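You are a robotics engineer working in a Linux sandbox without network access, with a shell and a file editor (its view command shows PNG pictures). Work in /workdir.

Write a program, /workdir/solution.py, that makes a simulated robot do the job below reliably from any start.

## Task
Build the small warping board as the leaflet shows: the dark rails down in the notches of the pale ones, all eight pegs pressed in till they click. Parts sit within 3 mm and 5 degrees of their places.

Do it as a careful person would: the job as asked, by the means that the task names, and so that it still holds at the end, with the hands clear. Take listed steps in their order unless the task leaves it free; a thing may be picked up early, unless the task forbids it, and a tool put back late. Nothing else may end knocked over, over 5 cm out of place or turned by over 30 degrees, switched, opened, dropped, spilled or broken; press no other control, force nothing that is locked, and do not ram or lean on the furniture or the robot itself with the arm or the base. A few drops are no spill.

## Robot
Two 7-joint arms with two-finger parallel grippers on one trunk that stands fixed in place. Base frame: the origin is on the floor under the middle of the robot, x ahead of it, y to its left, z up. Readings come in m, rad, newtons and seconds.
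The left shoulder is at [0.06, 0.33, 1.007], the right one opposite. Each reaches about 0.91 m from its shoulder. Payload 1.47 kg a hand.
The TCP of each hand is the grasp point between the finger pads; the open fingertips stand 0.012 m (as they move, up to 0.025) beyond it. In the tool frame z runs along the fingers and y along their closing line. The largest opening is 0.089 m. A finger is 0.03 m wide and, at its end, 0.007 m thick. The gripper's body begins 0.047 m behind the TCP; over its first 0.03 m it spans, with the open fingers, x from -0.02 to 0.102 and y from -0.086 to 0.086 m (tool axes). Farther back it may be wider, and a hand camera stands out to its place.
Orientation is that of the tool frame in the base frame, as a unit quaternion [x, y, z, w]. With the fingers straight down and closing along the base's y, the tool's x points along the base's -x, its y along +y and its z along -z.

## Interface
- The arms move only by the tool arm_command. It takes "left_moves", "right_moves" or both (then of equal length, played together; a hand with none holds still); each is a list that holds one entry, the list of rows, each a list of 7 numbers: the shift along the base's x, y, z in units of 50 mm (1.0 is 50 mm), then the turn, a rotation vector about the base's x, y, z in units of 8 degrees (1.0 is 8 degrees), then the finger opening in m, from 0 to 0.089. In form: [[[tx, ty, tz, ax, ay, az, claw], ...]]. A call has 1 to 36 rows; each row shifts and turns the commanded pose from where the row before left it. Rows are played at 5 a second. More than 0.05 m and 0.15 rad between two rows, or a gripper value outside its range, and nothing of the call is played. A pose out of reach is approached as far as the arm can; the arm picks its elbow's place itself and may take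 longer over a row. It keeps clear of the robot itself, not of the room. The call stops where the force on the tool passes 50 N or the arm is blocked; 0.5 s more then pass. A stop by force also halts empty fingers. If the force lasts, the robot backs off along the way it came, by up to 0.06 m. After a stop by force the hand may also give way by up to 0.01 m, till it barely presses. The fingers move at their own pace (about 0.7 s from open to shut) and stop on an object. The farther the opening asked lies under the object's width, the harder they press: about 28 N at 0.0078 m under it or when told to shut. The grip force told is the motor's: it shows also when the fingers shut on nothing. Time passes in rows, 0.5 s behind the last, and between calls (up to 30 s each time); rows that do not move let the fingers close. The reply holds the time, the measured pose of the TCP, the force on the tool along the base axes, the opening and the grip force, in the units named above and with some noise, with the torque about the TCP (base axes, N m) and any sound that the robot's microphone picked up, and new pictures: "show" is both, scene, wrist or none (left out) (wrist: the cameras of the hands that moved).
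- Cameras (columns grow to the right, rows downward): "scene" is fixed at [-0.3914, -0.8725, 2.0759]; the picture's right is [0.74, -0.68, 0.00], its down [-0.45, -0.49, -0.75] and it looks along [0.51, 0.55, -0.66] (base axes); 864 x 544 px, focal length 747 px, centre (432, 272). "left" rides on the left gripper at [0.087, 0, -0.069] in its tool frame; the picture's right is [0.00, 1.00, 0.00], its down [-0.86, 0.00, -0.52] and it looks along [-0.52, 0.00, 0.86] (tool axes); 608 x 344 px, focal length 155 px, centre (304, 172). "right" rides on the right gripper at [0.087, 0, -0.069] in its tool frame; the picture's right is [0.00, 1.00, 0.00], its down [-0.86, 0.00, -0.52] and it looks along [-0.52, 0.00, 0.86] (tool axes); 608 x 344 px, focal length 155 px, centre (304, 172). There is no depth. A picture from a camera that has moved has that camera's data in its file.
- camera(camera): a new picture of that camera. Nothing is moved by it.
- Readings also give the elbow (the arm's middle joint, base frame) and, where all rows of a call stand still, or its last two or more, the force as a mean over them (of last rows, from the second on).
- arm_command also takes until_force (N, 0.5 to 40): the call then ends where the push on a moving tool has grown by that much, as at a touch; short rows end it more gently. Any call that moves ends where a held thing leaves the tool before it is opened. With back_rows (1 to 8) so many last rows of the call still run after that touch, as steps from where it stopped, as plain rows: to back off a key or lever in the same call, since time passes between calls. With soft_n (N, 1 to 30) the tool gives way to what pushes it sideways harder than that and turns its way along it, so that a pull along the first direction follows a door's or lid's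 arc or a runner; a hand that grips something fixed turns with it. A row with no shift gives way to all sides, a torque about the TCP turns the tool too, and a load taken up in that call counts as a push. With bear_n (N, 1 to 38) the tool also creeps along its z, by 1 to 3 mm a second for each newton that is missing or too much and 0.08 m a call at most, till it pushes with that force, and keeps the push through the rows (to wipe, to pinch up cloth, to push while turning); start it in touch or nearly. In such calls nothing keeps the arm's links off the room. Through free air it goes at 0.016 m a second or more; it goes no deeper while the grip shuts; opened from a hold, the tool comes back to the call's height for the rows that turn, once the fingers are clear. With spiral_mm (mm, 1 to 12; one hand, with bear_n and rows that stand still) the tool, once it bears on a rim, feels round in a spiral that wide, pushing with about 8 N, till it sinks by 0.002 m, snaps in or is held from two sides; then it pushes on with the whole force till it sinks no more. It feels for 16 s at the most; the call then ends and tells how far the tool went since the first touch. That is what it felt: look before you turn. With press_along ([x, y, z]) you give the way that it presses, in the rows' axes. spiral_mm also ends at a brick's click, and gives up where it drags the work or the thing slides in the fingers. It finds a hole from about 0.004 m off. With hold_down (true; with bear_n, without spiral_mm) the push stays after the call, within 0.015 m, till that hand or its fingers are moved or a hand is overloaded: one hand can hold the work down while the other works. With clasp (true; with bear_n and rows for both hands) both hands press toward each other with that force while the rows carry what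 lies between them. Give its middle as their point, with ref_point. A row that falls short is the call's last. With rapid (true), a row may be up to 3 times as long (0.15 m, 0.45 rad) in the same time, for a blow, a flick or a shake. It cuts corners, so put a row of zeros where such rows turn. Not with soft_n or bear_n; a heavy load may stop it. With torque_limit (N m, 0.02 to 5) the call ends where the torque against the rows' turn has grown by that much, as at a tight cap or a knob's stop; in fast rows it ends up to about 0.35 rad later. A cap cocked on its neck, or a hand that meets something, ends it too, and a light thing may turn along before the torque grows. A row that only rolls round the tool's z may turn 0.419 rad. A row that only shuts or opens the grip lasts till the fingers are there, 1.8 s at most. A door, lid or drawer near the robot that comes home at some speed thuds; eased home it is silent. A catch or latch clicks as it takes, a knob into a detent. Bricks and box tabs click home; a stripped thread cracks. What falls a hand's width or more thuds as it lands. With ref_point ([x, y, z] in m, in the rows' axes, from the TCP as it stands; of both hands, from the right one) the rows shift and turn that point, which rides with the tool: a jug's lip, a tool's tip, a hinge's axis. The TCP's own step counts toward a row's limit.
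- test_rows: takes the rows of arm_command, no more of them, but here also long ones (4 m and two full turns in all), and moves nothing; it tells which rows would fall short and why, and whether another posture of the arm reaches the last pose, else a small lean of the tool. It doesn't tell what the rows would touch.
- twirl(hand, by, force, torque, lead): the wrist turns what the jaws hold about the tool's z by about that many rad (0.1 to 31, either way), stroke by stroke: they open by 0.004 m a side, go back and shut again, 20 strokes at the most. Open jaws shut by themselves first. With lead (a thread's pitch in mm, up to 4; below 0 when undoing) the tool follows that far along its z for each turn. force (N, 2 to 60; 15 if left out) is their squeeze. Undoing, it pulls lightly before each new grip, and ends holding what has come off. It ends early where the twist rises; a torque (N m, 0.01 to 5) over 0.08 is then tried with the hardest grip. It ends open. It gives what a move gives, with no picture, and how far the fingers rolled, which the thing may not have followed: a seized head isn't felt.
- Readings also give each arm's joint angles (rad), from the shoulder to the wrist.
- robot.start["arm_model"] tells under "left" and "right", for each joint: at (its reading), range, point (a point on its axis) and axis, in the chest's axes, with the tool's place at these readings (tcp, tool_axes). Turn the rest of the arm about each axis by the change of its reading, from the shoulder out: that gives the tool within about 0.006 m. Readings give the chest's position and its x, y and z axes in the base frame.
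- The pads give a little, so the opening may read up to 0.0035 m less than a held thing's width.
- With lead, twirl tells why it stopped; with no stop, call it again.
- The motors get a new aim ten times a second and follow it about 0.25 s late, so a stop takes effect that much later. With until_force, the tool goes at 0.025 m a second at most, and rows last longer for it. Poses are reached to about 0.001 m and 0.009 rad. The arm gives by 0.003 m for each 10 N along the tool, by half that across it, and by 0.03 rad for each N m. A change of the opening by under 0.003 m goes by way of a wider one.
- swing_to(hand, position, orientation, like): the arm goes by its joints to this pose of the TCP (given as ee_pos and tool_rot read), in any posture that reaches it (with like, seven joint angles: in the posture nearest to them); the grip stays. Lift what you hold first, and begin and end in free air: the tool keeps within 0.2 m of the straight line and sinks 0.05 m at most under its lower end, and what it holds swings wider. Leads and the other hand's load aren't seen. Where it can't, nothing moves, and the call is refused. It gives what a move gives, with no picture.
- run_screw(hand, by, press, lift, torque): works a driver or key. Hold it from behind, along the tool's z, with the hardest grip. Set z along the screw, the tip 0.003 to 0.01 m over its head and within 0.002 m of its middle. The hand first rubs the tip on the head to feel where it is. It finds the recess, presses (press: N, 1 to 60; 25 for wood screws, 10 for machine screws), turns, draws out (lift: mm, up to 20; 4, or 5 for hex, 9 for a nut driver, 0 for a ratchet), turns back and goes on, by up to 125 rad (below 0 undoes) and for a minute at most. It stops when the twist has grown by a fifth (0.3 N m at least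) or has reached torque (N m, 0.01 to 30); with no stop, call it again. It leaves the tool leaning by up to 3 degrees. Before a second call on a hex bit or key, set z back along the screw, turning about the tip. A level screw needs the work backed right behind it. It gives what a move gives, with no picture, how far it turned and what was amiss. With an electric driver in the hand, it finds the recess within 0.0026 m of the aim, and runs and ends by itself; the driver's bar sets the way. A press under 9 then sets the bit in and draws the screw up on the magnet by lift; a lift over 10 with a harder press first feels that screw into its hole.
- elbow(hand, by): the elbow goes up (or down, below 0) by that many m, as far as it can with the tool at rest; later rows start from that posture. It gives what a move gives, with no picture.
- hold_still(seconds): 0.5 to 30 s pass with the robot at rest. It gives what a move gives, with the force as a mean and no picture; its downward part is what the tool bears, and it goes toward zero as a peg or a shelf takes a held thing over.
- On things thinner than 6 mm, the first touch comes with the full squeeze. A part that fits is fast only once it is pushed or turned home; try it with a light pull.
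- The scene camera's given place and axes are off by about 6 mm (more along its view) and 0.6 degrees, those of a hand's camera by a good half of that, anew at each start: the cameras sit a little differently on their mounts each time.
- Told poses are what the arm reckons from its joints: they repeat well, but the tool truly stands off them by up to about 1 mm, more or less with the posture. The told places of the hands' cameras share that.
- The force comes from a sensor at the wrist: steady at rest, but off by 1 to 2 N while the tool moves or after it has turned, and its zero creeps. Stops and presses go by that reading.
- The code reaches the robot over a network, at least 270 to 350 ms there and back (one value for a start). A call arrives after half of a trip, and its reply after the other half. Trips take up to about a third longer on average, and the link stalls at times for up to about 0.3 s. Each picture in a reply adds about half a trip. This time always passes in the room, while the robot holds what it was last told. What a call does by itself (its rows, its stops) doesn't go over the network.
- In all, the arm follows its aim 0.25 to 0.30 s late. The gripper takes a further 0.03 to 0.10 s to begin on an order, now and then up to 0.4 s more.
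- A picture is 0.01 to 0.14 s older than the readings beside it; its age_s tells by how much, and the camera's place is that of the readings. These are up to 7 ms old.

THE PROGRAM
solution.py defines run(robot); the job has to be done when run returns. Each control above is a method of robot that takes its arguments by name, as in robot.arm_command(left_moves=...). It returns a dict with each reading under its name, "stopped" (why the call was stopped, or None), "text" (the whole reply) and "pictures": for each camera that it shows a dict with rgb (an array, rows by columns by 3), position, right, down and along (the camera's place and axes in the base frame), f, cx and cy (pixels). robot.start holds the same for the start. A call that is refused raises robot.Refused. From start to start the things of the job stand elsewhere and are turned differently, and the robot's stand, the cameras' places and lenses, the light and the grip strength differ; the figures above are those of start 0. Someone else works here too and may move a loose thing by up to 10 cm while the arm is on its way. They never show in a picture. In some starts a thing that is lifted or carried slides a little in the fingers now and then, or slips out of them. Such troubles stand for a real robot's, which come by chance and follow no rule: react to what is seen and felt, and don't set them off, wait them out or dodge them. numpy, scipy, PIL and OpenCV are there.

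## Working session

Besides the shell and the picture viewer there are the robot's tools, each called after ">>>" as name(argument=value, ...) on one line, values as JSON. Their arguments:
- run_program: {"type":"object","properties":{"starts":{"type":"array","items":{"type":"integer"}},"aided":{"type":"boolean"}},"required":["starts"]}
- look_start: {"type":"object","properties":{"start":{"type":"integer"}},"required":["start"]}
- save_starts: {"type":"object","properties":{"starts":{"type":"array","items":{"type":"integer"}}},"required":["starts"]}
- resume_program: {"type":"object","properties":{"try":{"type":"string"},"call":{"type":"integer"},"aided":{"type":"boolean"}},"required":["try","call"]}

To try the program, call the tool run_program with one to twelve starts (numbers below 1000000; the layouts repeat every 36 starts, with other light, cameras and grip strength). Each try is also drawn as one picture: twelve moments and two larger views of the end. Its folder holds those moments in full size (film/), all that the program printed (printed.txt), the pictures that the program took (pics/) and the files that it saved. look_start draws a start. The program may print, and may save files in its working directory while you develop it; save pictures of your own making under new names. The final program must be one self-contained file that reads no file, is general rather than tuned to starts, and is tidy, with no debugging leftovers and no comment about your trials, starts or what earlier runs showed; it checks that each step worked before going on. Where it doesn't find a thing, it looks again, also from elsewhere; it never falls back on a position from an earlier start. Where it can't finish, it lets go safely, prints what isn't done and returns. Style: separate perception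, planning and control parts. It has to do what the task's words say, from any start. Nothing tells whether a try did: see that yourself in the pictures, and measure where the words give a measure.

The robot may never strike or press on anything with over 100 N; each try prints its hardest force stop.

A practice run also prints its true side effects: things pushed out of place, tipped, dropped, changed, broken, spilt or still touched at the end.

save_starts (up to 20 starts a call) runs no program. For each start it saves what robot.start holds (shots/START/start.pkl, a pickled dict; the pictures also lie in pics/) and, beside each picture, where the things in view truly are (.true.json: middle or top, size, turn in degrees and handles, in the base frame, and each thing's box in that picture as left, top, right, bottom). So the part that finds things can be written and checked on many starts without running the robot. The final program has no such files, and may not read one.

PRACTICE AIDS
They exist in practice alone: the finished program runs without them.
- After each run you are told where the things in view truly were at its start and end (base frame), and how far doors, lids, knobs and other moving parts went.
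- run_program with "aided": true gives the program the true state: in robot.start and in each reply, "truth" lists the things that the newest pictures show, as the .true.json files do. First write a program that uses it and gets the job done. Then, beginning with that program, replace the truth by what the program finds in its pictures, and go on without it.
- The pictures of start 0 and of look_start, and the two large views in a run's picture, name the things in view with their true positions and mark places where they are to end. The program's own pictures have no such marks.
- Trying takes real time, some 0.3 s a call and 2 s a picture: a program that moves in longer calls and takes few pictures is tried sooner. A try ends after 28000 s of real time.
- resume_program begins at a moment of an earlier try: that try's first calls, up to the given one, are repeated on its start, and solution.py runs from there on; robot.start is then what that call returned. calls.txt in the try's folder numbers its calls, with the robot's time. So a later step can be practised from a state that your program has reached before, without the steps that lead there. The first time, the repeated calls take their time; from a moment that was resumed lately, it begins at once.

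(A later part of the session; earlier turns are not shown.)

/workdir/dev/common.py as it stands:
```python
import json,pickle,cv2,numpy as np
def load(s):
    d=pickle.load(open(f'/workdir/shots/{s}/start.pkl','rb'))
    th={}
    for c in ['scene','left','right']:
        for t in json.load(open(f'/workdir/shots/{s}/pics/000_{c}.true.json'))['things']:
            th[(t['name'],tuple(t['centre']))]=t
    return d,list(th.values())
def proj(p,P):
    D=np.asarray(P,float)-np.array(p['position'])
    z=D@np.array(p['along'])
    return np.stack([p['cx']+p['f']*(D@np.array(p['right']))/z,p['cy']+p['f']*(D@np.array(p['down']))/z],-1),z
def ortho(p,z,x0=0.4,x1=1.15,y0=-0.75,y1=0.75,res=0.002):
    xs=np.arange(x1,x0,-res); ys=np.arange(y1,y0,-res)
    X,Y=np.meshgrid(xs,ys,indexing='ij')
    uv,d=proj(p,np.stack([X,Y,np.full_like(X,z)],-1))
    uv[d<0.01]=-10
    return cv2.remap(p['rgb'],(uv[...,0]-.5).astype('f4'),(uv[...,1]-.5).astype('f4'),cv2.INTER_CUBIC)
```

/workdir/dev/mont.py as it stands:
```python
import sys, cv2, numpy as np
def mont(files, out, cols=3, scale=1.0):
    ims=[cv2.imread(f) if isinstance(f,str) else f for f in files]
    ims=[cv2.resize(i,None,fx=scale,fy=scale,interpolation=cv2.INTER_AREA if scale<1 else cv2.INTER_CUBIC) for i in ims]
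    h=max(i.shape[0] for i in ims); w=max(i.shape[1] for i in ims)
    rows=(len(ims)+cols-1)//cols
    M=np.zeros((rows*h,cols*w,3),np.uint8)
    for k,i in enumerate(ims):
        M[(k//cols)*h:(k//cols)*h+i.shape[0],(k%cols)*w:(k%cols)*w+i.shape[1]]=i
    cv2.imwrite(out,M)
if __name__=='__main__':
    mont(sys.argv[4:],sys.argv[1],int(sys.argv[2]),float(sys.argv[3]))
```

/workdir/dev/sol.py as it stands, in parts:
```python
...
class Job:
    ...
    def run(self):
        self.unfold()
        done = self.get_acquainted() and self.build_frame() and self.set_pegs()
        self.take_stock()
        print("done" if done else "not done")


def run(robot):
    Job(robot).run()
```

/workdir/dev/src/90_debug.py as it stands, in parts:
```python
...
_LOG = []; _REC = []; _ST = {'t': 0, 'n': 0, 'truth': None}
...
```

>>> run_program(starts=[0,1,2,3,4,6,7,8], aided=true)

```text
start 0: the program ran to its end; ended at 379 s after 126 calls; force stops 0; side effects: sb peg3 is still touched; picture: runs/010_start0/film.png
truly, at the start (base frame, m): long pale rail middle [0.628, 0.109, 0.75], turned -107.0 degrees; long pale rail middle [0.757, 0.018, 0.75], turned -77.0 degrees; short dark rail middle [0.785, -0.204, 0.75], turned 165.0 degrees; short dark rail middle [0.708, -0.325, 0.75], turned 23.0 degrees; board peg middle [0.622, 0.469, 0.793], turned 179.0 degrees; board peg middle [0.621, 0.419, 0.793], turned 179.0 degrees; board peg middle [0.621, 0.369, 0.793], turned 179.0 degrees; board peg middle [0.62, 0.319, 0.793], turned 179.0 degrees; board peg middle [0.682, 0.469, 0.793], turned 179.0 degrees; board peg middle [0.681, 0.419, 0.793], turned 179.0 degrees; board peg middle [0.681, 0.369, 0.793], turned 179.0 degrees; board peg middle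 [0.68, 0.319, 0.793], turned 179.0 degrees; door middle [0.1, 0.772, 0.999], turned to 0.0 degrees (shut 0.0, open 100.0); door lever middle [0.389, 0.772, 1.021], turned to -0.0 degrees (shut 0.0, open 40.0)
truly, at the end (base frame, m): long pale rail middle [0.615, 0.099, 0.75], turned -90.0 degrees; long pale rail middle [0.759, 0.098, 0.75], turned -90.0 degrees; short dark rail middle [0.687, -0.016, 0.75], turned 180.0 degrees; short dark rail middle [0.686, 0.212, 0.75], turned 0.0 degrees; board peg middle [0.755, -0.014, 0.805], turned 115.0 degrees; board peg middle [0.681, 0.419, 0.793], turned 179.0 degrees; board peg middle [0.681, 0.369, 0.793], turned 179.0 degrees; board peg middle [0.68, 0.319, 0.793], turned 179.0 degrees; leaflet middle [0.966, 0.23, 0.873], turned -90.0 degrees; peg stand middle [0.651, 0.394, 0.752], turned -91.0 degrees
truly, parts that move: door turns from 0 (shut) to 100 (open) degrees: 0 at the start, 0 to 0 on the way, 0 at the end; door lever turns from 0 (shut) to 40 (open) degrees: -0 at the start, -0 to -0 on the way, -0 at the end
setback: a dark rail does not go down into the notches
setback: a pale part is not where it was expected
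CRASH <run_path>.Setback: a peg did not click

start 1: the program ran to its end; ended at 43 s after 9 calls; force stops 0; side effects: panel door leaf is still touched; picture: runs/010_start1/film.png
truly, at the start (base frame, m): long pale rail middle [0.585, -0.136, 0.75], turned 104.0 degrees; long pale rail middle [0.734, -0.068, 0.75], turned -85.0 degrees; short dark rail middle [0.694, -0.374, 0.75], turned 15.0 degrees; short dark rail middle [0.721, -0.461, 0.75], turned 177.0 degrees; board peg middle [0.584, 0.273, 0.793], turned -161.0 degrees; board peg middle [0.6, 0.226, 0.793], turned -161.0 degrees; board peg middle [0.617, 0.179, 0.793], turned -161.0 degrees; board peg middle [0.633, 0.132, 0.793], turned -161.0 degrees; board peg middle [0.64, 0.293, 0.793], turned -161.0 degrees; board peg middle [0.657, 0.246, 0.793], turned -161.0 degrees; board peg middle [0.673, 0.199, 0.793], turned -161.0 degrees; board peg middle [0.69, 0.152, 0.793], turned -161.0 degrees; door lever middle [0.339, 0.622, 1.021], turned to -0.0 degrees (shut 0.0, open 40.0); door middle [0.05, 0.622, 0.999], turned to 0.0 degrees (shut 0.0, open 100.0)
truly, at the end (base frame, m): long pale rail middle [0.585, -0.136, 0.75], turned 104.0 degrees; long pale rail middle [0.734, -0.068, 0.75], turned -85.0 degrees; short dark rail middle [0.694, -0.374, 0.75], turned 15.0 degrees; short dark rail middle [0.721, -0.461, 0.75], turned 177.0 degrees; board peg middle [0.584, 0.273, 0.793], turned -161.0 degrees; board peg middle [0.6, 0.226, 0.793], turned -161.0 degrees; board peg middle [0.617, 0.179, 0.793], turned -161.0 degrees; board peg middle [0.633, 0.132, 0.793], turned -161.0 degrees; board peg middle [0.64, 0.293, 0.793], turned -161.0 degrees; board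 peg middle [0.657, 0.246, 0.793], turned -161.0 degrees; board peg middle [0.673, 0.199, 0.793], turned -161.0 degrees; board peg middle [0.69, 0.152, 0.793], turned -161.0 degrees; peg stand middle [0.637, 0.213, 0.752], turned -71.0 degrees
truly, parts that move: door lever turns from 0 (shut) to 40 (open) degrees: -0 at the start, -0 to -0 on the way, -0 at the end; door turns from 0 (shut) to 100 (open) degrees: 0 at the start, 0 to 0 on the way, 0 at the end
CRASH <run_path>.Setback: the left arm was stopped in row 11 (left hand): the arm was blocked; the commanded pose is now the measured one

start 2: the program ran to its end; ended at 236 s after 80 calls; force stops 0; side effects: sb peg3 is still touched; picture: runs/010_start2/film.png
truly, at the start (base frame, m): long pale rail middle [0.623, 0.022, 0.75], turned -88.0 degrees; long pale rail middle [0.737, 0.048, 0.75], turned 105.0 degrees; short dark rail middle [0.758, -0.204, 0.75], turned 4.0 degrees; short dark rail middle [0.624, -0.298, 0.75], turned -19.0 degrees; board peg middle [0.69, 0.451, 0.793], turned 180.0 degrees; board peg middle [0.69, 0.401, 0.793], turned 180.0 degrees; board peg middle [0.689, 0.351, 0.793], turned 180.0 degrees; board peg middle [0.689, 0.301, 0.793], turned 180.0 degrees; board peg middle [0.75, 0.45, 0.793], turned 180.0 degrees; board peg middle [0.75, 0.4, 0.793], turned 180.0 degrees; board peg middle [0.749, 0.35, 0.793], turned 180.0 degrees; board peg middle [0.749, 0.3, 0.793], turned 180.0 degrees; door lever middle [0.339, 0.772, 1.021], turned to -0.0 degrees (shut 0.0, open 40.0); door middle [0.05, 0.772, 0.999], turned to 0.0 degrees (shut 0.0, open 100.0)
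truly, at the end (base frame, m): long pale rail middle [0.577, 0.08, 0.75], turned -90.0 degrees; long pale rail middle [0.721, 0.079, 0.75], turned 90.0 degrees; short dark rail middle [0.648, -0.034, 0.75], turned 0.0 degrees; short dark rail middle [0.649, 0.193, 0.75], turned 0.0 degrees; board peg middle [0.69, 0.451, 0.793], turned 180.0 degrees; board peg middle [0.69, 0.401, 0.793], turned 180.0 degrees; board peg middle [0.689, 0.351, 0.793], turned 180.0 degrees; board peg middle [0.579, -0.035, 0.807], turned 110.0 degrees; board peg middle [0.75, 0.45, 0.793], turned 180.0 degrees; board peg middle [0.75, 0.4, 0.793], turned 180.0 degrees; board peg middle [0.749, 0.35, 0.793], turned 180.0 degrees; board peg middle [0.749, 0.3, 0.793], turned 180.0 degrees; leaflet middle [0.916, 0.224, 0.873], turned -90.0 degrees; peg stand middle [0.719, 0.375, 0.752], turned -90.0 degrees
truly, parts that move: door lever turns from 0 (shut) to 40 (open) degrees: -0 at the start, -0 to -0 on the way, -0 at the end; door turns from 0 (shut) to 100 (open) degrees: 0 at the start, 0 to 0 on the way, 0 at the end
CRASH <run_path>.Setback: a peg missed its hole

start 3: the program ran to its end; ended at 43 s after 14 calls; force stops 0; side effects: none; picture: runs/010_start3/film.png
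truly, at the start (base frame, m): long pale rail middle [0.619, -0.002, 0.75], turned 89.0 degrees; long pale rail middle [0.749, -0.027, 0.75], turned -75.0 degrees; short dark rail middle [0.556, -0.239, 0.75], turned -91.0 degrees; short dark rail middle [0.79, -0.31, 0.75], turned 82.0 degrees; board peg middle [0.653, 0.357, 0.793], turned 159.0 degrees; board peg middle [0.636, 0.31, 0.793], turned 159.0 degrees; board peg middle [0.618, 0.263, 0.793], turned 159.0 degrees; board peg middle [0.601, 0.216, 0.793], turned 159.0 degrees; board peg middle [0.709, 0.336, 0.793], turned 159.0 degrees; board peg middle [0.692, 0.289, 0.793], turned 159.0 degrees; board peg middle [0.674, 0.242, 0.793], turned 159.0 degrees; board peg middle [0.657, 0.195, 0.793], turned 159.0 degrees; peg stand middle [0.655, 0.276, 0.752], turned -111.0 degrees; leaflet middle [0.936, 0.187, 0.873], turned -90.0 degrees
truly, at the end (base frame, m): long pale rail middle [0.619, -0.002, 0.75], turned 89.0 degrees; long pale rail middle [0.749, -0.027, 0.75], turned -75.0 degrees; short dark rail middle [0.556, -0.239, 0.75], turned -91.0 degrees; short dark rail middle [0.79, -0.31, 0.75], turned 82.0 degrees; board peg middle [0.653, 0.357, 0.793], turned 159.0 degrees; board peg middle [0.636, 0.31, 0.793], turned 159.0 degrees; board peg middle [0.618, 0.263, 0.793], turned 159.0 degrees; board peg middle [0.601, 0.216, 0.793], turned 159.0 degrees; board peg middle [0.709, 0.336, 0.793], turned 159.0 degrees; board peg middle [0.692, 0.289, 0.793], turned 159.0 degrees; board peg middle [0.674, 0.242, 0.793], turned 159.0 degrees; board peg middle [0.657, 0.195, 0.793], turned 159.0 degrees; peg stand middle [0.655, 0.276, 0.752], turned -111.0 degrees; door lever middle [0.339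, 0.722, 1.021], turned to -0.0 degrees (shut 0.0, open 40.0)
truly, parts that move: door lever turns from 0 (shut) to 40 (open) degrees: -0 at the start, -0 to -0 on the way, -0 at the end
CRASH ValueError: not enough values to unpack (expected 2, got 1)

start 4: the program ran to its end; ended at 321 s after 118 calls; force stops 0; side effects: sb peg6 is still touched; picture: runs/010_start4/film.png
truly, at the start (base frame, m): long pale rail middle [0.59, -0.056, 0.75], turned -87.0 degrees; long pale rail middle [0.78, -0.061, 0.75], turned 85.0 degrees; short dark rail middle [0.654, -0.229, 0.75], turned -89.0 degrees; short dark rail middle [0.921, -0.296, 0.75], turned 61.0 degrees; board peg middle [0.603, 0.332, 0.793], turned 177.0 degrees; board peg middle [0.6, 0.282, 0.793], turned 177.0 degrees; board peg middle [0.598, 0.232, 0.793], turned 177.0 degrees; board peg middle [0.595, 0.182, 0.793], turned 177.0 degrees; board peg middle [0.663, 0.329, 0.793], turned 177.0 degrees; board peg middle [0.66, 0.279, 0.793], turned 177.0 degrees; board peg middle [0.658, 0.229, 0.793], turned 177.0 degrees; board peg middle [0.655, 0.179, 0.793], turned 177.0 degrees; door lever middle [0.389, 0.672, 1.021], turned to -0.0 degrees (shut 0.0, open 40.0); door middle [0.1, 0.672, 0.999], turned to 0.0 degrees (shut 0.0, open 100.0)
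truly, at the end (base frame, m): long pale rail middle [0.603, -0.12, 0.75], turned -90.0 degrees; long pale rail middle [0.747, -0.121, 0.75], turned 90.0 degrees; short dark rail middle [0.675, -0.235, 0.75], turned -180.0 degrees; short dark rail middle [0.676, -0.007, 0.75], turned 0.0 degrees; board peg middle [0.601, 0.282, 0.793], turned 177.0 degrees; board peg middle [0.598, 0.232, 0.793], turned 177.0 degrees; board peg middle [0.748, -0.235, 0.789], turned 140.0 degrees; board peg middle [0.663, 0.329, 0.793], turned 177.0 degrees; board peg middle [0.66, 0.279, 0.793], turned 177.0 degrees; board peg middle [0.742, -0.004, 0.805], turned -129.0 degrees; board peg middle [0.603, -0.235, 0.789], turned 95.0 degrees; leaflet middle [0.973, 0.098, 0.873], turned -89.0 degrees; peg stand middle [0.629, 0.256, 0.752], turned -93.0 degrees
truly, parts that move: door lever turns from 0 (shut) to 40 (open) degrees: -0 at the start, -0 to -0 on the way, -0 at the end; door turns from 0 (shut) to 100 (open) degrees: 0 at the start, 0 to 0 on the way, 0 at the end
CRASH <run_path>.Setback: a peg did not click

start 6: the program ran to its end; ended at 160 s after 58 calls; force stops 0; side effects: none; picture: runs/010_start6/film.png
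truly, at the start (base frame, m): long pale rail middle [0.625, -0.082, 0.75], turned 74.0 degrees; long pale rail middle [0.752, -0.136, 0.75], turned 97.0 degrees; short dark rail middle [0.679, -0.355, 0.75], turned -12.0 degrees; short dark rail middle [0.674, -0.477, 0.75], turned -7.0 degrees; board peg middle [0.632, 0.246, 0.793], turned -146.0 degrees; board peg middle [0.66, 0.205, 0.793], turned -146.0 degrees; board peg middle [0.688, 0.163, 0.793], turned -146.0 degrees; board peg middle [0.717, 0.122, 0.793], turned -146.0 degrees; board peg middle [0.682, 0.28, 0.793], turned -146.0 degrees; board peg middle [0.71, 0.238, 0.793], turned -146.0 degrees; board peg middle [0.738, 0.197, 0.793], turned -146.0 degrees; board peg middle [0.766, 0.156, 0.793], turned -146.0 degrees; peg stand middle [0.699, 0.201, 0.752], turned -56.0 degrees
truly, at the end (base frame, m): long pale rail middle [0.577, -0.1, 0.75], turned 90.0 degrees; long pale rail middle [0.721, -0.1, 0.75], turned 90.0 degrees; short dark rail middle [0.649, -0.214, 0.75], turned 0.0 degrees; short dark rail middle [0.67, -0.429, 0.75], turned -6.0 degrees; board peg middle [0.632, 0.246, 0.793], turned -146.0 degrees; board peg middle [0.66, 0.205, 0.793], turned -146.0 degrees; board peg middle [0.688, 0.163, 0.793], turned -146.0 degrees; board peg middle [0.717, 0.122, 0.793], turned -146.0 degrees; board peg middle [0.682, 0.28, 0.793], turned -146.0 degrees; board peg middle [0.71, 0.238, 0.793], turned -146.0 degrees; board peg middle [0.738, 0.197, 0.793], turned -146.0 degrees; board peg middle [0.766, 0.156, 0.793], turned -146.0 degrees; door lever middle [0.339, 0.622, 1.021], turned to -0.0 degrees (shut 0.0, open 40.0); peg stand middle [0.699, 0.201, 0.752], turned -56.0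 degrees
truly, parts that move: door lever turns from 0 (shut) to 40 (open) degrees: -0 at the start, -0 to -0 on the way, -0 at the end
setback: a part slipped out of the right hand
CRASH RuntimeError: dropped

start 7: the program ran to its end; ended at 482 s after 171 calls; force stops 0; side effects: sb peg3 is still touched; picture: runs/010_start7/film.png
truly, at the start (base frame, m): long pale rail middle [0.591, 0.103, 0.75], turned 68.0 degrees; long pale rail middle [0.766, 0.231, 0.75], turned 96.0 degrees; short dark rail middle [0.646, -0.124, 0.75], turned 9.0 degrees; short dark rail middle [0.726, -0.279, 0.75], turned 4.0 degrees; board peg middle [0.637, 0.481, 0.793], turned 146.0 degrees; board peg middle [0.61, 0.44, 0.793], turned 146.0 degrees; board peg middle [0.582, 0.398, 0.793], turned 146.0 degrees; board peg middle [0.555, 0.356, 0.793], turned 146.0 degrees; board peg middle [0.687, 0.448, 0.793], turned 146.0 degrees; board peg middle [0.66, 0.406, 0.793], turned 146.0 degrees; board peg middle [0.632, 0.365, 0.793], turned 146.0 degrees; board peg middle [0.605, 0.323, 0.793], turned 146.0 degrees; peg stand middle [0.621, 0.402, 0.752], turned -124.0 degrees
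truly, at the end (base frame, m): long pale rail middle [0.585, 0.101, 0.75], turned 89.0 degrees; long pale rail middle [0.729, 0.098, 0.75], turned 89.0 degrees; short dark rail middle [0.655, -0.015, 0.75], turned -1.0 degrees; short dark rail middle [0.66, 0.214, 0.75], turned -2.0 degrees; board peg middle [0.638, 0.481, 0.793], turned 146.0 degrees; board peg middle [0.61, 0.44, 0.793], turned 146.0 degrees; board peg middle [0.582, 0.398, 0.793], turned 146.0 degrees; board peg middle [0.584, -0.013, 0.805], turned 111.0 degrees; board peg middle [0.687, 0.448, 0.793], turned 146.0 degrees; board peg middle [0.66, 0.406, 0.793], turned 146.0 degrees; board peg middle [0.632, 0.365, 0.793], turned 146.0 degrees; board peg middle [0.727, -0.016, 0.789], turned 110.0 degrees; peg stand middle [0.621, 0.402, 0.752], turned -124.0 degrees; leaflet middle [0.914, 0.289, 0.873], turned -89.0 degrees
setback: a dark rail does not go down into the notches
setback: a dark rail does not go down into the notches
setback: the right arm does not reach its goal
CRASH <run_path>.Setback: a peg missed its hole

start 8: the program ran to its end; ended at 242 s after 81 calls; force stops 0; side effects: sb peg7 is still touched; picture: runs/010_start8/film.png
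truly, at the start (base frame, m): long pale rail middle [0.61, -0.091, 0.75], turned -91.0 degrees; long pale rail middle [0.799, -0.246, 0.75], turned 76.0 degrees; short dark rail middle [0.544, -0.168, 0.75], turned 92.0 degrees; short dark rail middle [0.583, -0.414, 0.75], turned -72.0 degrees; board peg middle [0.603, 0.294, 0.793], turned -172.0 degrees; board peg middle [0.61, 0.244, 0.793], turned -172.0 degrees; board peg middle [0.617, 0.195, 0.793], turned -172.0 degrees; board peg middle [0.625, 0.146, 0.793], turned -172.0 degrees; board peg middle [0.662, 0.303, 0.793], turned -172.0 degrees; board peg middle [0.669, 0.253, 0.793], turned -172.0 degrees; board peg middle [0.677, 0.204, 0.793], turned -172.0 degrees; board peg middle [0.684, 0.154, 0.793], turned -172.0 degrees; peg stand middle [0.643, 0.224, 0.752], turned -82.0 degrees; door lever middle [0.339, 0.622, 1.021], turned to -0.0 degrees (shut 0.0, open 40.0)
truly, at the end (base frame, m): long pale rail middle [0.722, -0.079, 0.75], turned -89.0 degrees; long pale rail middle [0.578, -0.08, 0.75], turned 91.0 degrees; short dark rail middle [0.651, -0.194, 0.75], turned -180.0 degrees; short dark rail middle [0.649, 0.034, 0.75], turned 1.0 degrees; board peg middle [0.603, 0.294, 0.793], turned -172.0 degrees; board peg middle [0.61, 0.244, 0.793], turned -172.0 degrees; board peg middle [0.617, 0.195, 0.793], turned -172.0 degrees; board peg middle [0.625, 0.146, 0.793], turned -172.0 degrees; board peg middle [0.662, 0.303, 0.793], turned -172.0 degrees; board peg middle [0.669, 0.253, 0.793], turned -172.0 degrees; board peg middle [0.677, 0.204, 0.793], turned -172.0 degrees; board peg middle [0.58, -0.195, 0.805], turned -151.0 degrees; peg stand middle [0.643, 0.224, 0.752], turned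 -82.0 degrees
truly, parts that move: door lever turns from 0 (shut) to 40 (open) degrees: -0 at the start, -0 to -0 on the way, -0 at the end
CRASH <run_path>.Setback: a peg missed its hole
```

```bash
cd /workdir/runs; for s in 0 2 4 8 7; do echo == $s; grep -v -e pales: 010_start$s/log.txt | awk '/peg_step/{f=1} /Traceback/{f=0} f' | cut -c1-170 | tail -n 14 | grep -v "track"; done; tail -n 12 010_start3/log.txt | cut -c1-150; head -12 010_start3/log.txt | cut -c1-150
```

```text
== 0
[112 344.2] peg_step 0.1s PegMove(peg[619.6 319.6 747.1]ax[ 0.  0. 10.] left 0.4363 Hole(dark[685.4 -15.7 750.1]y179.9 -0.0720))
[117 358.4]   feel False off [-0.  -0.1 -0.1] F [-0.2  0.2  0.2]
[120 365.8]   load moved [  4.6  -5.5 -13. ] deg [-9.  -7.5  0. ] in tool [-43.8  -0.1  82.7]
[122 371.3]   feel False off [ 0.7 -0.3  3.2] F [-0.3  0.2  3.4]
[123 373.1]   push off [ 1.2 -0.4 11.1] z 837.6 F [-4.2  1.4 11.2]
[124 374.8]   push off [ 2.6 -0.8 16. ] z 837.5 F [-4.3  1.9 15.9]
[125 376.6]   push off [ 4.  -1.7 21.1] z 837.6 F [-4.3  1.8 19.8]
[126 378.8]   push off [ 1.7 -0.4  2.9] z 837.4 F [ 1.2 -0.3  3. ]
[126 378.8] SETBACK a peg did not click
== 2
[70 211.4] peg_step 0.1s PegMove(peg[688.8 301.2 747.3]ax[ 0.  0. 10.] left 0.2618 Hole(dark[648.3 -34.6 750.3]y-0.3 -0.0720))
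[75 224.8]   feel False off [-0.2 -0.4  0. ] F [ 0.2 -0.1  0.2]
[78 231.6]   load moved [ 2.  -1.6 -2.4] deg [ 0.2 -0.2  0. ] in tool [-22.3   0.4  80.4]
[80 236.3]   feel True off [ 0.2  0.5 15.8] F [0.  0.3 0.7]
[80 236.3] SETBACK a peg missed its hole
== 4
[102 285.0] heard snap
[102 285.0]   push off [2.2 0.1 7.7] z 822.4 F [-1.1 -0.3  9. ]
[103 286.8]   push off [ 0.  -0.1 -0.3] z 822.4 F [0.8 0.3 0.7]
[105 289.6] peg_step 0.1s PegMove(peg[657.2 230.3 747.1]ax[ 0.  0. 10.] left 0.4363 Hole(dark[674.5  -6.2 750.1]y0.2 0.0720))
[109 301.1]   feel False off [ 0.4 -0.5 -0.7] F [ 0.2  0.  -0.1]
[112 308.3]   load moved [  8.2   1.1 -13.7] deg [  2.8 -12.5   0. ] in tool [-45.3  -0.6  82.1]
[114 313.6]   feel False off [ 0.1 -0.1  2.9] F [-1.1  0.4  3.1]
[115 315.2]   push off [ 1.  -0.9 11. ] z 837.8 F [-3.8  1.7 10.8]
[116 316.9]   push off [ 2.2 -1.1 16.1] z 837.9 F [-4.2  2.  14.6]
[117 318.6]   push off [ 3.6 -1.7 20.6] z 837.4 F [-4.1  1.9 19.1]
[118 320.7]   push off [ 0.  -0.3  2.2] z 837.0 F [ 0.7 -0.6  2.6]
[118 320.7] SETBACK a peg did not click
== 8
[71 215.4] peg_step 0.1s PegMove(peg[684.2 154.8 747.3]ax[ 0.  0. 10.] left 0.2618 Hole(dark[ 650.6 -194.1  750.3]y-179.3 0.0720))
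[76 229.2]   feel False off [-0.6 -0.4 -0.4] F [-0.1  0.   0. ]
[79 236.5]   load moved [-0.8 -1.3 -2.6] deg [-0.3 -0.2  0. ] in tool [-21.5   0.4  80.4]
[81 241.5]   feel True off [ 0.3 -0.4 13.5] F [0.  0.2 0.1]
[81 241.5] SETBACK a peg missed its hole
== 7
[154 443.3]   feel False off [-0.3  0.2  0.6] F [0.1 0.1 0.1]
[157 450.5]   load moved [0.2 0.9 0.4] deg [0.7 0.3 0. ] in tool [-19.8  -0.3  78.6]
[159 455.2]   feel False off [-0.  -0.2  4.9] F [-2.1  0.9  6.5]
[160 456.9] heard snap
[160 456.9]   push off [ 0.8 -0.4  7.4] z 822.7 F [-0.9  1.   9.3]
[161 458.5]   push off [ 0.2 -0.4 -0.7] z 822.6 F [ 0.9 -0.1  0.9]
[163 461.3] peg_step 0.1s PegMove(peg[555.1 356.6 747.3]ax[ 0.  0. 10.] left 0.2618 Hole(dark[655.3 -14.3 750.3]y-1.5 -0.0720))
[166 470.2]   feel False off [-0.1  0.8 -0.5] F [0.2 0.1 0.2]
[169 477.4]   load moved [-0.3  1.8 -0.7] deg [0.5 0.3 0. ] in tool [-21.1  -0.4  78.3]
[171 482.3]   feel True off [ 0.3 -0.2 14.5] F [ 0.2  0.3 -0.1]
[171 482.3] SETBACK a peg missed its hole
                                ~^^^^^^^^^^^^^^^
  File "solution.py", line 1400, in take_stock
    lost = self.bench.missing(self.bench.track(views))
                              ~~~~~~~~~~~~~~~~^^^^^^^
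  File "solution.py", line 1603, in g
    if after: after(self, r, c, *a, **k)
              ~~~~~^^^^^^^^^^^^^^^^^^^^^
  File "solution.py", line 1613, in _after_track
    A, B = b.of_kind('pale'); j = A.pose.local(joints('pale', B.pose)); j = j[np.argsort(j[:, 0])]
    ^^^^
ValueError: not enough values to unpack (expected 2, got 1)

[4 17.6] _search_rail 0.9s None
[4 17.6] discover 1.5s False
[6 23.1] _search_rail 0.9s None
[6 23.1] discover 1.4s False
[8 28.4] _search_rail 0.8s [753.7 -26.  732.1]y105.1
[8 28.4] _search_rail 0.8s None
[8 28.4] discover 2.0s False
[10 34.4] _search_rail 0.8s [754.4 -28.1 730.1]y105.1
[10 34.4] _search_rail 0.7s None
[10 34.4] discover 2.1s False
[10 34.4] TAKE STOCK
[14 43.1]   track 0.0s pa96/369 play [-1.3 -0.2 -0.2]
```

```bash
cd /workdir/runs; for s in 0 2 4 8 7; do echo == $s; awk '/RailMove\(dark|RailDrag/{f=1} /peg_step/{f=0} f' 010_start$s/log.txt | grep -v -e track -e choose_site -e "feel False.*F .*0\.[0-9]\]"| cut -c1-150 | head -n 24; done
```

```text
== 0
[37 118.2] rail_step 0.1s RailMove(dark[ 785.7 -204.1  750.1]y164.6 right [ 0.   0.  19.5]y-180l15 [675.7 -13.3 750.1]y-179.8 True)
[39 126.3]   pales: shear 1.10 spacing -0.71 -1.61
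[41 130.8]   feel False off [-0.1  0.1  0.1] F [0.4 0.1 0. ]
[43 136.2]   load moved [-0.4  1.   0.7] deg [ 0.1 -0.4  0.1] in tool [-5.4  0.4 18.5]
[43 136.2]   pales: shear 0.53 spacing 0.06 -0.54
[45 140.0]   feel True off [ 1.2  0.9 23.8] F [0.3 0.6 0.8]
[46 145.6]   push off [ 0.5 -0.1  3.7] z 788.9 F [0.3 0.8 5. ]
[47 147.0]   feel True off [-0.6 -1.  21.2] F [ 0.2  0.4 -1. ]
[48 152.5]   push off [-0.4  0.2  0.7] z 783.3 F [ 0.5 -0.1 -1.1]
[49 154.3]   feel True off [1.  0.2 9.7] F [-0.1  0.1  0.1]
[50 161.5]   push off [1.5 0.4 3.9] z 775.0 F [ 0.1 -0.3  5.4]
[51 162.9]   feel True off [1.5 0.3 9.6] F [-0.8 -0.1  1.2]
[52 170.1]   push off [1.4 0.8 3.6] z 774.6 F [-0.9 -0.4  5. ]
[53 171.6]   feel True off [1.  0.7 9.2] F [0.  0.  2.1]
[55 182.6]   push off [1.1 1.9 3.5] z 774.1 F [0.2 0.7 5.3]
[56 183.6]   feel True off [0.5 1.6 8.9] F [0.6 0.8 0.9]
[58 194.7]   push off [ 1.7 -1.2  3.8] z 774.1 F [0.8 1.2 5.5]
[58 194.7] SETBACK a dark rail does not go down into the notches
[58 194.7] TAKE STOCK
[61 201.5]   load moved [ 0.  -0.5  1.1] deg [-0.1  2.8 -0.2] in tool [-5.2 -0.1 17.4]
[61 201.5] rail_step 0.2s RailMove(dark[ 494.4 -300.4 1029.2]y-179.9 right [-1.2  0.1 18.1]y180l13 [670.  -99.9 750.1]y180.0 False)
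[62 207.0]   load moved [ 0.7 -0.1 -0.3] deg [-0.   0.1  0. ] in tool [-5.9 -0.2 17.6]
[66 214.4] rail_step 0.1s RailMove(pale[602.7  98.6 750.1]y89.3 left [ 0.   0.  16.5]y-180l0 [614.   99.4 750.1]y89.5 True)
[68 222.3] SETBACK a pale part is not where it was expected
== 2
[37 112.6] rail_step 0.1s RailMove(dark[ 758.1 -203.9  750.3]y4.4 right [ 0.   0.  19.5]y0l15 [649.  -34.8 750.3]y0.1 True)
[39 120.0]   pales: shear 0.76 spacing -0.65 -0.64
[43 129.8]   load moved [0.4 0.5 0.7] deg [0.1 0.5 0.2] in tool [-4.5 -0.3 18.5]
[43 129.8]   pales: shear 0.34 spacing 0.33 0.08
[45 133.7]   feel True off [ 0.3 -0.2 13.7] F [ 0.1 -0.1 -0.5]
[46 138.9]   push off [-0.3  0.9  3.8] z 778.8 F [0.3 0.3 4. ]
[47 140.3]   feel True off [ 0.7  0.8 10.4] F [-0.5 -0.2  0.5]
[48 145.7]   push off [0.8 0.7 3.9] z 775.6 F [-0.2  0.3  5.1]
[49 147.0]   feel True off [ 0.4  0.7 10.3] F [-0.8 -0.3  1.2]
[50 154.0]   push off [1.2 1.  4. ] z 775.6 F [-1.  -0.3  6.1]
[51 155.3]   feel True off [ 0.7  0.4 10.1] F [0.1 0.7 0.6]
[52 162.3]   push off [ 0.2 -1.3  0.5] z 771.9 F [-0.5 -0.6  2.1]
[53 163.7]   feel False off [ 0.2 -0.5  3.9] F [-0.9 -0.9  5.1]
[55 167.2]   pales: shear -0.25 spacing 0.46 -0.61
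[55 167.2] rail_step 0.0s RailMove(dark[ 624.  -298.1  750.3]y161.1 right [25.   0.  20.7]y-180l30 [648.5 193.5 750.3]y179.7 True)
[56 170.6]   pales: shear -0.37 spacing 0.43 -0.67
[60 182.4]   load moved [-0.6 -0.2 -0.4] deg [-0.   0.1  0. ] in tool [11.4 -0.3 31.1]
[60 182.4]   pales: shear -0.27 spacing 0.43 -0.60
[62 186.3]   feel True off [ 1.2  0.3 13.5] F [-0.4  0.1  0.4]
[63 191.5]   push off [0.5 0.4 3.4] z 780.4 F [ 0.4 -0.   3.5]
[64 192.9]   feel True off [0.1 0.5 9.1] F [-0.4  0.1  0.8]
[65 198.2]   push off [1.3 1.1 3.9] z 776.5 F [1.  0.4 4.5]
[66 199.6]   feel True off [1.2 1.1 9. ] F [-0.5 -0.1  0.7]
[67 206.8]   push off [-0.1  1.   0.4] z 772.9 F [-0.2  1.2  0.5]
== 4
[35 110.7] rail_step 0.3s RailMove(dark[ 651.8 -229.2  750.1]y90.5 right [-75.    0.   16.5]y0l0 [ 668.5 -320.2  750.1]y0.0 False)
[36 114.2]   pales: shear 0.09 spacing 0.69 0.46
[40 124.8]   load moved [-0.9 -0.1 -0. ] deg [-0.1 -0.2  0.2] in tool [74.5  0.  16.8]
[40 124.8]   pales: shear 0.81 spacing 0.41 0.27
[44 133.8]   pales: shear 0.90 spacing 0.15 -0.73
[44 133.8] rail_step 0.1s RailMove(dark[ 668.8 -320.8  750.1]y-0.3 right [ 0.   0.  16.5]y0l0 [ 674.3 -234.3  750.1]y0.3 True)
[45 136.4]   pales: shear 0.42 spacing 0.14 -0.79
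[49 145.5]   load moved [-0.2 -0.3  0.2] deg [-0.1  0.  -0.1] in tool [-0.3  0.2 15.8]
[49 145.5]   pales: shear 0.02 spacing 0.15 -0.41
[51 149.4]   feel True off [-0.8  0.2 13.1] F [-0.3 -0.1 -0.7]
[52 155.1]   push off [ 1.  -0.6  0.6] z 771.6 F [-0.6 -0.4 -0.3]
[53 156.8]   feel True off [1.6 0.  4. ] F [-0.4 -0.3  0.6]
[55 160.0]   pales: shear -0.47 spacing 0.11 -0.24
[55 160.0] rail_step 0.1s RailDrag(dark[ 922.2 -297.2  750.1]y60.6 right [-23.8   6.4  37.2]y-60l45 [-120.    0.    0.])
[57 164.9]   pales: shear -0.47 spacing 0.11 -0.24
[58 168.0]   feel True off [ 0.8 -0.1  8.1] F [-0.3 -0.2  0.2]
[59 174.5]   push off [ 2.1 -0.9  3.7] z 787.2 F [ 1.6 -1.   4.5]
[60 175.9] TAKE STOCK
[63 182.2]   pales: shear -0.67 spacing -0.07 -0.17
[63 182.2] _search_rail 1.1s [ 809.3 -299.6  750.1]y49.3
[63 182.2] search 1.1s []
[63 182.2]   pales: shear -0.74 spacing -0.12 -0.07
[63 182.2] rail_step 0.0s RailMove(dark[ 809.2 -299.6  750.1]y49.2 right [ 0.   0.  20.7]y0l30 [675.1  -6.5 750.1]y0.1 True)
[65 190.1]   pales: shear -0.60 spacing -0.03 -0.09
== 8
[24 85.5] rail_step 0.6s RailMove(dark[ 543.6 -168.2  750.3]y91.5 right [ 0.   0.  16.5]y-180l0 [ 661.7 -370.7  750.3]y120.0 False)
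[29 103.6]   load moved [ 0.  -0.5 -0.3] deg [-0.  -0.1 -0. ] in tool [-0.4 -0.3 16.6]
[33 110.8] rail_step 0.2s RailMove(pale[ 801.  -245.2  750.3]y76.3 right [ 0.   0.  20.7]y0l30 [578.3 -79.8 750.3]y90.0 True)
[38 129.0]   load moved [-0.   0.4  0.3] deg [0.1 0.1 0. ] in tool [-9.8  0.2 17.8]
[45 141.5]   settle 5 [[-0.2 -0.6  0. ] [ 0.  -0.6  0.5]]
[47 144.7]   pales: shear -0.21 spacing 0.18 -0.09
[47 144.7] rail_step 0.3s RailMove(dark[ 663.1 -371.2  750.3]y120.2 right [ 0.   0.  16.5]y-180l0 [ 649.4 -194.2  750.3]y-179.9 True)
[48 151.1]   pales: shear -0.21 spacing -0.28 -0.38
[52 161.4]   load moved [-0.7 -1.2  0.4] deg [-0.1  0.  -0. ] in tool [ 0.5 -0.6 16. ]
[52 161.4]   pales: shear 0.30 spacing 0.33 -0.11
[54 166.0]   feel True off [ 0.  -0.1  4.3] F [ 0.1  0.1 -0.2]
[56 169.1]   pales: shear -0.22 spacing 0.30 -0.27
[56 169.1] rail_step 0.1s RailMove(dark[ 582.1 -414.8  750.3]y108.1 right [ 0.   0.  16.5]y-180l0 [649.   34.2 750.3]y-179.8 True)
[57 173.3]   pales: shear -0.08 spacing 0.40 -0.26
[61 185.7]   load moved [-0.5 -0.8 -0.1] deg [-0.1  0.   0. ] in tool [ 1.3 -0.7 16.4]
[61 185.7]   pales: shear -0.28 spacing 0.33 -0.27
[63 189.6]   feel True off [ 0.  -0.2 13.8] F [ 0.2 -0.1  0.1]
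[64 194.9]   push off [0.5 0.1 2.9] z 775.3 F [-0.8 -0.8  4.7]
[65 196.3]   feel True off [0.7 0.3 9.1] F [-0.3  0.3 -0.7]
[66 201.6]   push off [1.5 0.2 3.7] z 771.4 F [ 0.4 -0.1  4.4]
[67 202.9]   feel True off [1.5 0.3 8.9] F [0.4 0.4 1.2]
[68 210.0]   push off [-0.3  0.6  0.5] z 768.0 F [-0.2  0.7  0.8]
[69 211.3]   feel False off [-0.4  0.4  3.1] F [-1.5  0.3  4.4]
[71 215.4]   pales: shear -0.15 spacing 0.47 0.03
== 7
[40 119.0] rail_step 0.1s RailMove(dark[ 646.3 -124.1  750.3]y9.2 right [ 0.   0.  16.5]y0l0 [650.4 -15.4 750.3]y-0.3 True)
[42 126.2]   pales: shear 0.60 spacing 0.12 -0.76
[46 136.1]   load moved [-0.6 -0.2  0.5] deg [-0.  -0.   0.2] in tool [-0.6 -0.3 15.9]
[46 136.1]   pales: shear 1.02 spacing 0.72 -0.73
[48 140.3]   feel True off [ 0.8  0.  13.3] F [ 0.6  0.4 -0.5]
[49 145.8]   push off [-0.4  0.2  1.4] z 773.0 F [-1.6 -0.8  3.3]
[50 147.2]   feel True off [-0.8  0.5  9.1] F [-0.2 -0.4  2.6]
[51 152.6]   push off [1.1 0.9 3.9] z 771.3 F [-0.   0.2  5.7]
[52 154.0]   feel True off [1.2 0.8 9.1] F [-0.2 -0.1  0. ]
[53 161.1]   push off [ 0.9 -0.1  4.1] z 771.5 F [-0.4 -0.2  5.2]
[54 162.4]   feel True off [0.8 0.  9.2] F [-0.1  0.8  0.5]
[55 169.6]   push off [0.4 0.3 3.9] z 771.4 F [-0.8 -1.1  6.2]
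[56 170.9]   feel True off [0.5 0.4 9.2] F [0.3 0.  0.3]
[58 181.3]   push off [ 0.8 -0.7  3.7] z 771.2 F [-1.7 -2.8  6.2]
[59 182.8]   feel True off [ 0.9 -0.6  9. ] F [-0.8 -0.4  0.9]
[61 193.1]   push off [ 0.7 -0.8  3.8] z 771.1 F [-1.9 -3.2  7. ]
[61 193.1] SETBACK a dark rail does not go down into the notches
[61 193.1] TAKE STOCK
[64 199.6]   load moved [0. 0. 0.] deg [0. 0. 0.] in tool [-0.6 -0.3 15.9]
[64 199.6] rail_step 0.2s RailMove(dark[ 497.  -299.4 1032.7]y-0.3 right [ 0.6 -0.3 15.9]y-0l0 [ 622.5 -101.1  750.3]y0.0 False)
[65 206.8]   load moved [-0.3  0.1  1.2] deg [-0.  -2.6 -0.1] in tool [-0.9 -0.4 14.7]
[69 214.0] rail_step 0.1s RailMove(pale[578.   98.3 750.3]y89.3 right [ 0.   0.  16.5]y0l0 [588.5  98.2 750.3]y89.9 True)
[72 222.9]   feel False off [ 0.7  0.4 -0.3] F [-0.5 -0.1  0. ]
[74 227.2]   load moved [-0.2 -0.7  0.5] deg [-0.1  0.1 -0.4] in tool [-0.7  0.1 16. ]
```

View /workdir/runs/010_start1/film.png

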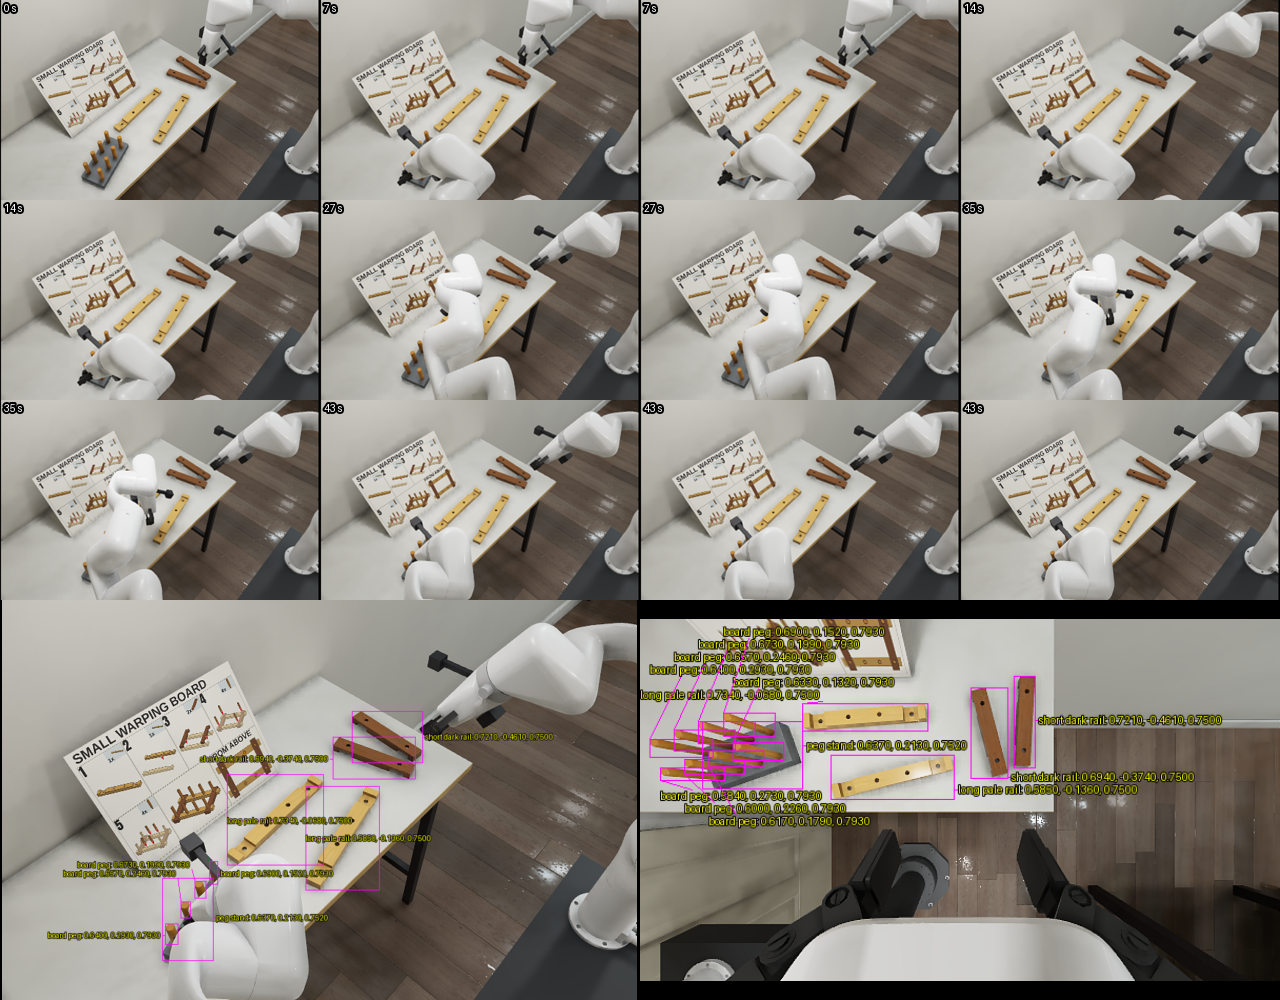

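```bash
cd /workdir/dev; cat > elb.py <<'EOF'
import sys,pickle,numpy as np,glob
np.set_printoptions(precision=2,suppress=True,linewidth=200)
for f in sorted(glob.glob(f'../runs/{sys.argv[1]}/rec.pkl')):
    rec=pickle.load(open(f,'rb')); out=[f.split('/')[2]]
    for h in('left','right'):
        E=np.array([r[2][h+'_elbow'] for r in rec if h+'_elbow' in r[2]]); out+=[h,E.min(0),E.max(0)]
    print(*out)
    if len(sys.argv)>2:
        h=sys.argv[2]
        for i,r in enumerate(rec[:int(sys.argv[3])]):
            if i==0 or h+'_moves' in r[1] or r[1].get('hand')==h: print(i,r[0][:5],np.array(r[2][h+'_ee_pos']),np.array(r[2][h+'_elbow']),np.array(r[2][h+'_joint angles']))
EOF
python elb.py '010_*'; python elb.py 010_start1 left 20; python - <<'EOF'
import pickle,numpy as np
np.set_printoptions(precision=3,suppress=True,linewidth=200)
from common import load
d,th=load(1); m=d['arm_model']['left']
for k in m: print(k,np.array(m[k]).tolist() if k!='note' else m[k])
for s in range(36):
    d,th=load(s); print(s,[t['centre'][:2] for t in th if 'lever' in t['name']],np.round(d['left_ee_pos'],2)[:2],np.round(d['left_elbow'],2)[1],np.round(d['right_elbow'],2)[1],end=' | ')
EOF
```

```text
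010_start0 left [-0.05  0.16  1.04] [0.35 0.48 1.29] right [-0.05 -0.51  1.01] [ 0.34 -0.06  1.3 ]
010_start1 left [-0.05  0.22  1.15] [0.32 0.49 1.28] right [-0.03 -0.49  1.23] [ 0.17 -0.42  1.28]
010_start2 left [-0.05  0.14  1.08] [0.35 0.34 1.3 ] right [-0.05 -0.52  1.07] [ 0.34 -0.16  1.3 ]
010_start3 left [-0.04  0.36  1.26] [0.18 0.44 1.3 ] right [-0.05 -0.32  1.28] [ 0.08 -0.31  1.3 ]
010_start4 left [-0.05  0.09  1.08] [0.33 0.49 1.29] right [-0.05 -0.56  1.04] [ 0.35 -0.12  1.28]
010_start6 left [-0.05  0.23  1.16] [0.31 0.34 1.3 ] right [-0.05 -0.46  1.06] [ 0.35 -0.25  1.29]
010_start7 left [-0.05  0.24  1.03] [0.35 0.54 1.29] right [-0.05 -0.53  1.04] [ 0.34 -0.12  1.3 ]
010_start8 left [-0.05  0.18  1.12] [0.31 0.37 1.3 ] right [-0.05 -0.46  1.06] [ 0.35 -0.18  1.28]
010_start1 left [-0.05  0.22  1.15] [0.32 0.49 1.28] right [-0.03 -0.49  1.23] [ 0.17 -0.42  1.28]
0 start [0.29 0.51 1.09] [-0.02  0.22  1.27] [-0.9  -0.64  0.16  2.25  0.1   1.52  2.38]
1 arm_c [0.49 0.3  1.05] [-0.05  0.31  1.28] [-0.12 -0.55  0.18  2.52  0.11  0.62 -0.01]
3 arm_c [0.49 0.3  1.05] [-0.05  0.31  1.28] [-0.12 -0.55  0.18  2.52  0.11  0.62 -0.01]
5 arm_c [ 0.61 -0.    0.89] [0.28 0.27 1.19] [ 0.14  0.75  0.61  1.32 -0.43  1.21  2.16]
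6 arm_c [ 0.61 -0.    0.89] [0.3  0.29 1.17] [-0.02  0.86  0.89  1.3  -0.66  1.28  0.53]
7 arm_c [ 0.61 -0.    0.89] [0.32 0.31 1.15] [-0.12  0.99  1.13  1.28 -0.88  1.39 -1.13]
8 arm_c [ 0.61 -0.    0.89] [0.26 0.35 1.23] [-0.33  0.61  0.89  1.95 -1.12  0.32  0.71]
9 arm_c [0.51 0.25 1.02] [0.03 0.49 1.26] [-1.99  0.68  2.28  2.45 -0.91  0.77  0.73]
at [-0.89553, -0.63478, 0.16493, 2.24886, 0.09687, 1.5235, 2.37539]
range [[-3.05433, 3.05433], [-2.02458, 2.05949], [-3.05433, 3.05433], [-0.05236, 3.15905], [-3.05433, 3.05433], [-1.65806, 3.10669], [-3.05433, 3.05433]]
point [[0.06, 0.33, 0.0], [0.06, 0.33, 0.0], [-0.0486, 0.1944, 0.2359], [-0.0158, 0.2215, 0.2666], [0.2384, 0.4562, 0.3267], [0.2384, 0.4562, 0.3267], [0.2929, 0.5088, 0.2295]]
axis [[0.0, 0.0, -1.0], [-0.7805, 0.6252, 0.0], [0.3707, 0.4628, -0.8052], [-0.6873, 0.7198, 0.0973], [-0.719, -0.6932, 0.0496], [-0.6941, 0.7199, 0.0007], [0.0021, 0.001, 1.0]]
slides [False, False, False, False, False, False, False]
tcp [0.2926, 0.5087, 0.0797]
tool_axes [[-1.0, -0.0009, 0.0021], [-0.0009, 1.0, -0.001], [-0.0021, -0.001, -1.0]]
0 [[0.389, 0.772]] [0.23 0.57] 0.24 -0.32 | 1 [[0.339, 0.622]] [0.29 0.51] 0.22 -0.49 | 2 [[0.339, 0.772]] [0.31 0.64] 0.33 -0.3 | 3 [] [0.55 0.22] 0.44 -0.32 | 4 [[0.389, 0.672]] [0.27 0.54] 0.25 -0.45 | 5 [[0.339, 0.722]] [0.27 0.54] 0.24 -0.44 | 6 [] [0.44 0.14] 0.34 -0.46 | 7 [] [0.49 0.4 ] 0.24 -0.31 | 8 [[0.339, 0.622]] [0.42 0.2 ] 0.37 -0.46 | 9 [[0.339, 0.722]] [0.26 0.54] 0.24 -0.44 | 10 [[0.339, 0.772]] [0.25 0.56] 0.24 -0.42 | 11 [] [0.41 0.22] 0.41 -0.46 | 12 [[0.389, 0.772]] [0.33 0.63] 0.3 -0.34 | 13 [[0.339, 0.772]] [0.34 0.61] 0.3 -0.42 | 14 [[0.339, 0.722]] [0.35 0.61] 0.3 -0.39 | 15 [[0.339, 0.722]] [0.25 0.55] 0.25 -0.41 | 16 [[0.339, 0.772]] [0.24 0.56] 0.24 -0.31 | 17 [[0.339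, 0.622]] [0.3 0.5] 0.22 -0.46 | 18 [] [0.42 0.19] 0.42 -0.32 | 19 [[0.339, 0.772]] [0.32 0.64] 0.3 -0.41 | 20 [[0.339, 0.822]] [0.3  0.65] 0.35 -0.36 | 21 [] [0.5  0.34] 0.49 -0.33 | 22 [[0.389, 0.772]] [0.26 0.55] 0.25 -0.41 | 23 [] [0.51 0.19] 0.31 -0.49 | 24 [[0.339, 0.722]] [0.27 0.54] 0.24 -0.35 | 25 [] [0.56 0.34] 0.51 -0.36 | 26 [[0.389, 0.772]] [0.25 0.56] 0.25 -0.39 | 27 [] [0.5 0.2] 0.44 -0.36 | 28 [[0.339, 0.722]] [0.25 0.55] 0.23 -0.32 | 29 [] [0.41 0.21] 0.4 -0.5 | 30 [[0.339, 0.722]] [0.26 0.55] 0.23 -0.32 | 31 [[0.339, 0.722]] [0.26 0.54] 0.24 -0.43 | 32 [[0.339, 0.672]] [0.28 0.53] 0.23 -0.35 | 33 [[0.389, 0.822]] [0.29 0.66] 0.32 -0.33 | 34 [[0.389, 0.672]] [0.28 0.52] 0.23 -0.4 | 35 [] [0.43 0.17] 0.36 -0.47 | 
```

```bash
cd /workdir/dev; cat > multi.py <<'EOF'
# multi.py RUN:call,call RUN:call ...
import sys,os,cv2,replay
from mont import mont
from concurrent.futures import ProcessPoolExecutor
opt=eval(os.environ.get('OPT','{}')); cols=opt.pop('cols',3)
def one(a):
    r,c=a.split(':'); got=[]
    replay.mont=lambda ims,*x: got.extend(ims)
    S=replay.run('/workdir/runs/'+r,[int(v) for v in c.split(',')],os.environ.get('CODE'),**opt)
    n=int(os.environ.get('TAIL',0))
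    if n: print(a,*[l[:170] for l in S._LOG[-n:]],sep='\n')
    return got
with ProcessPoolExecutor(2) as ex: ims=[i for g in ex.map(one,sys.argv[1:]) for i in g]
mont(ims,'a.png',cols)
EOF
export OMP_NUM_THREADS=1 OPENBLAS_NUM_THREADS=1; OPT="dict(crop=(250,110,360,260),k=4,cols=3)" python multi.py 010_start0:120 010_start2:78 010_start4:112 010_start8:79 010_start7:157,169
```

```text
setback: a dark rail does not go down into the notches
setback: a dark rail does not go down into the notches
setback: the right arm does not reach its goal
setback: a dark rail does not go down into the notches
setback: a pale part is not where it was expected
```

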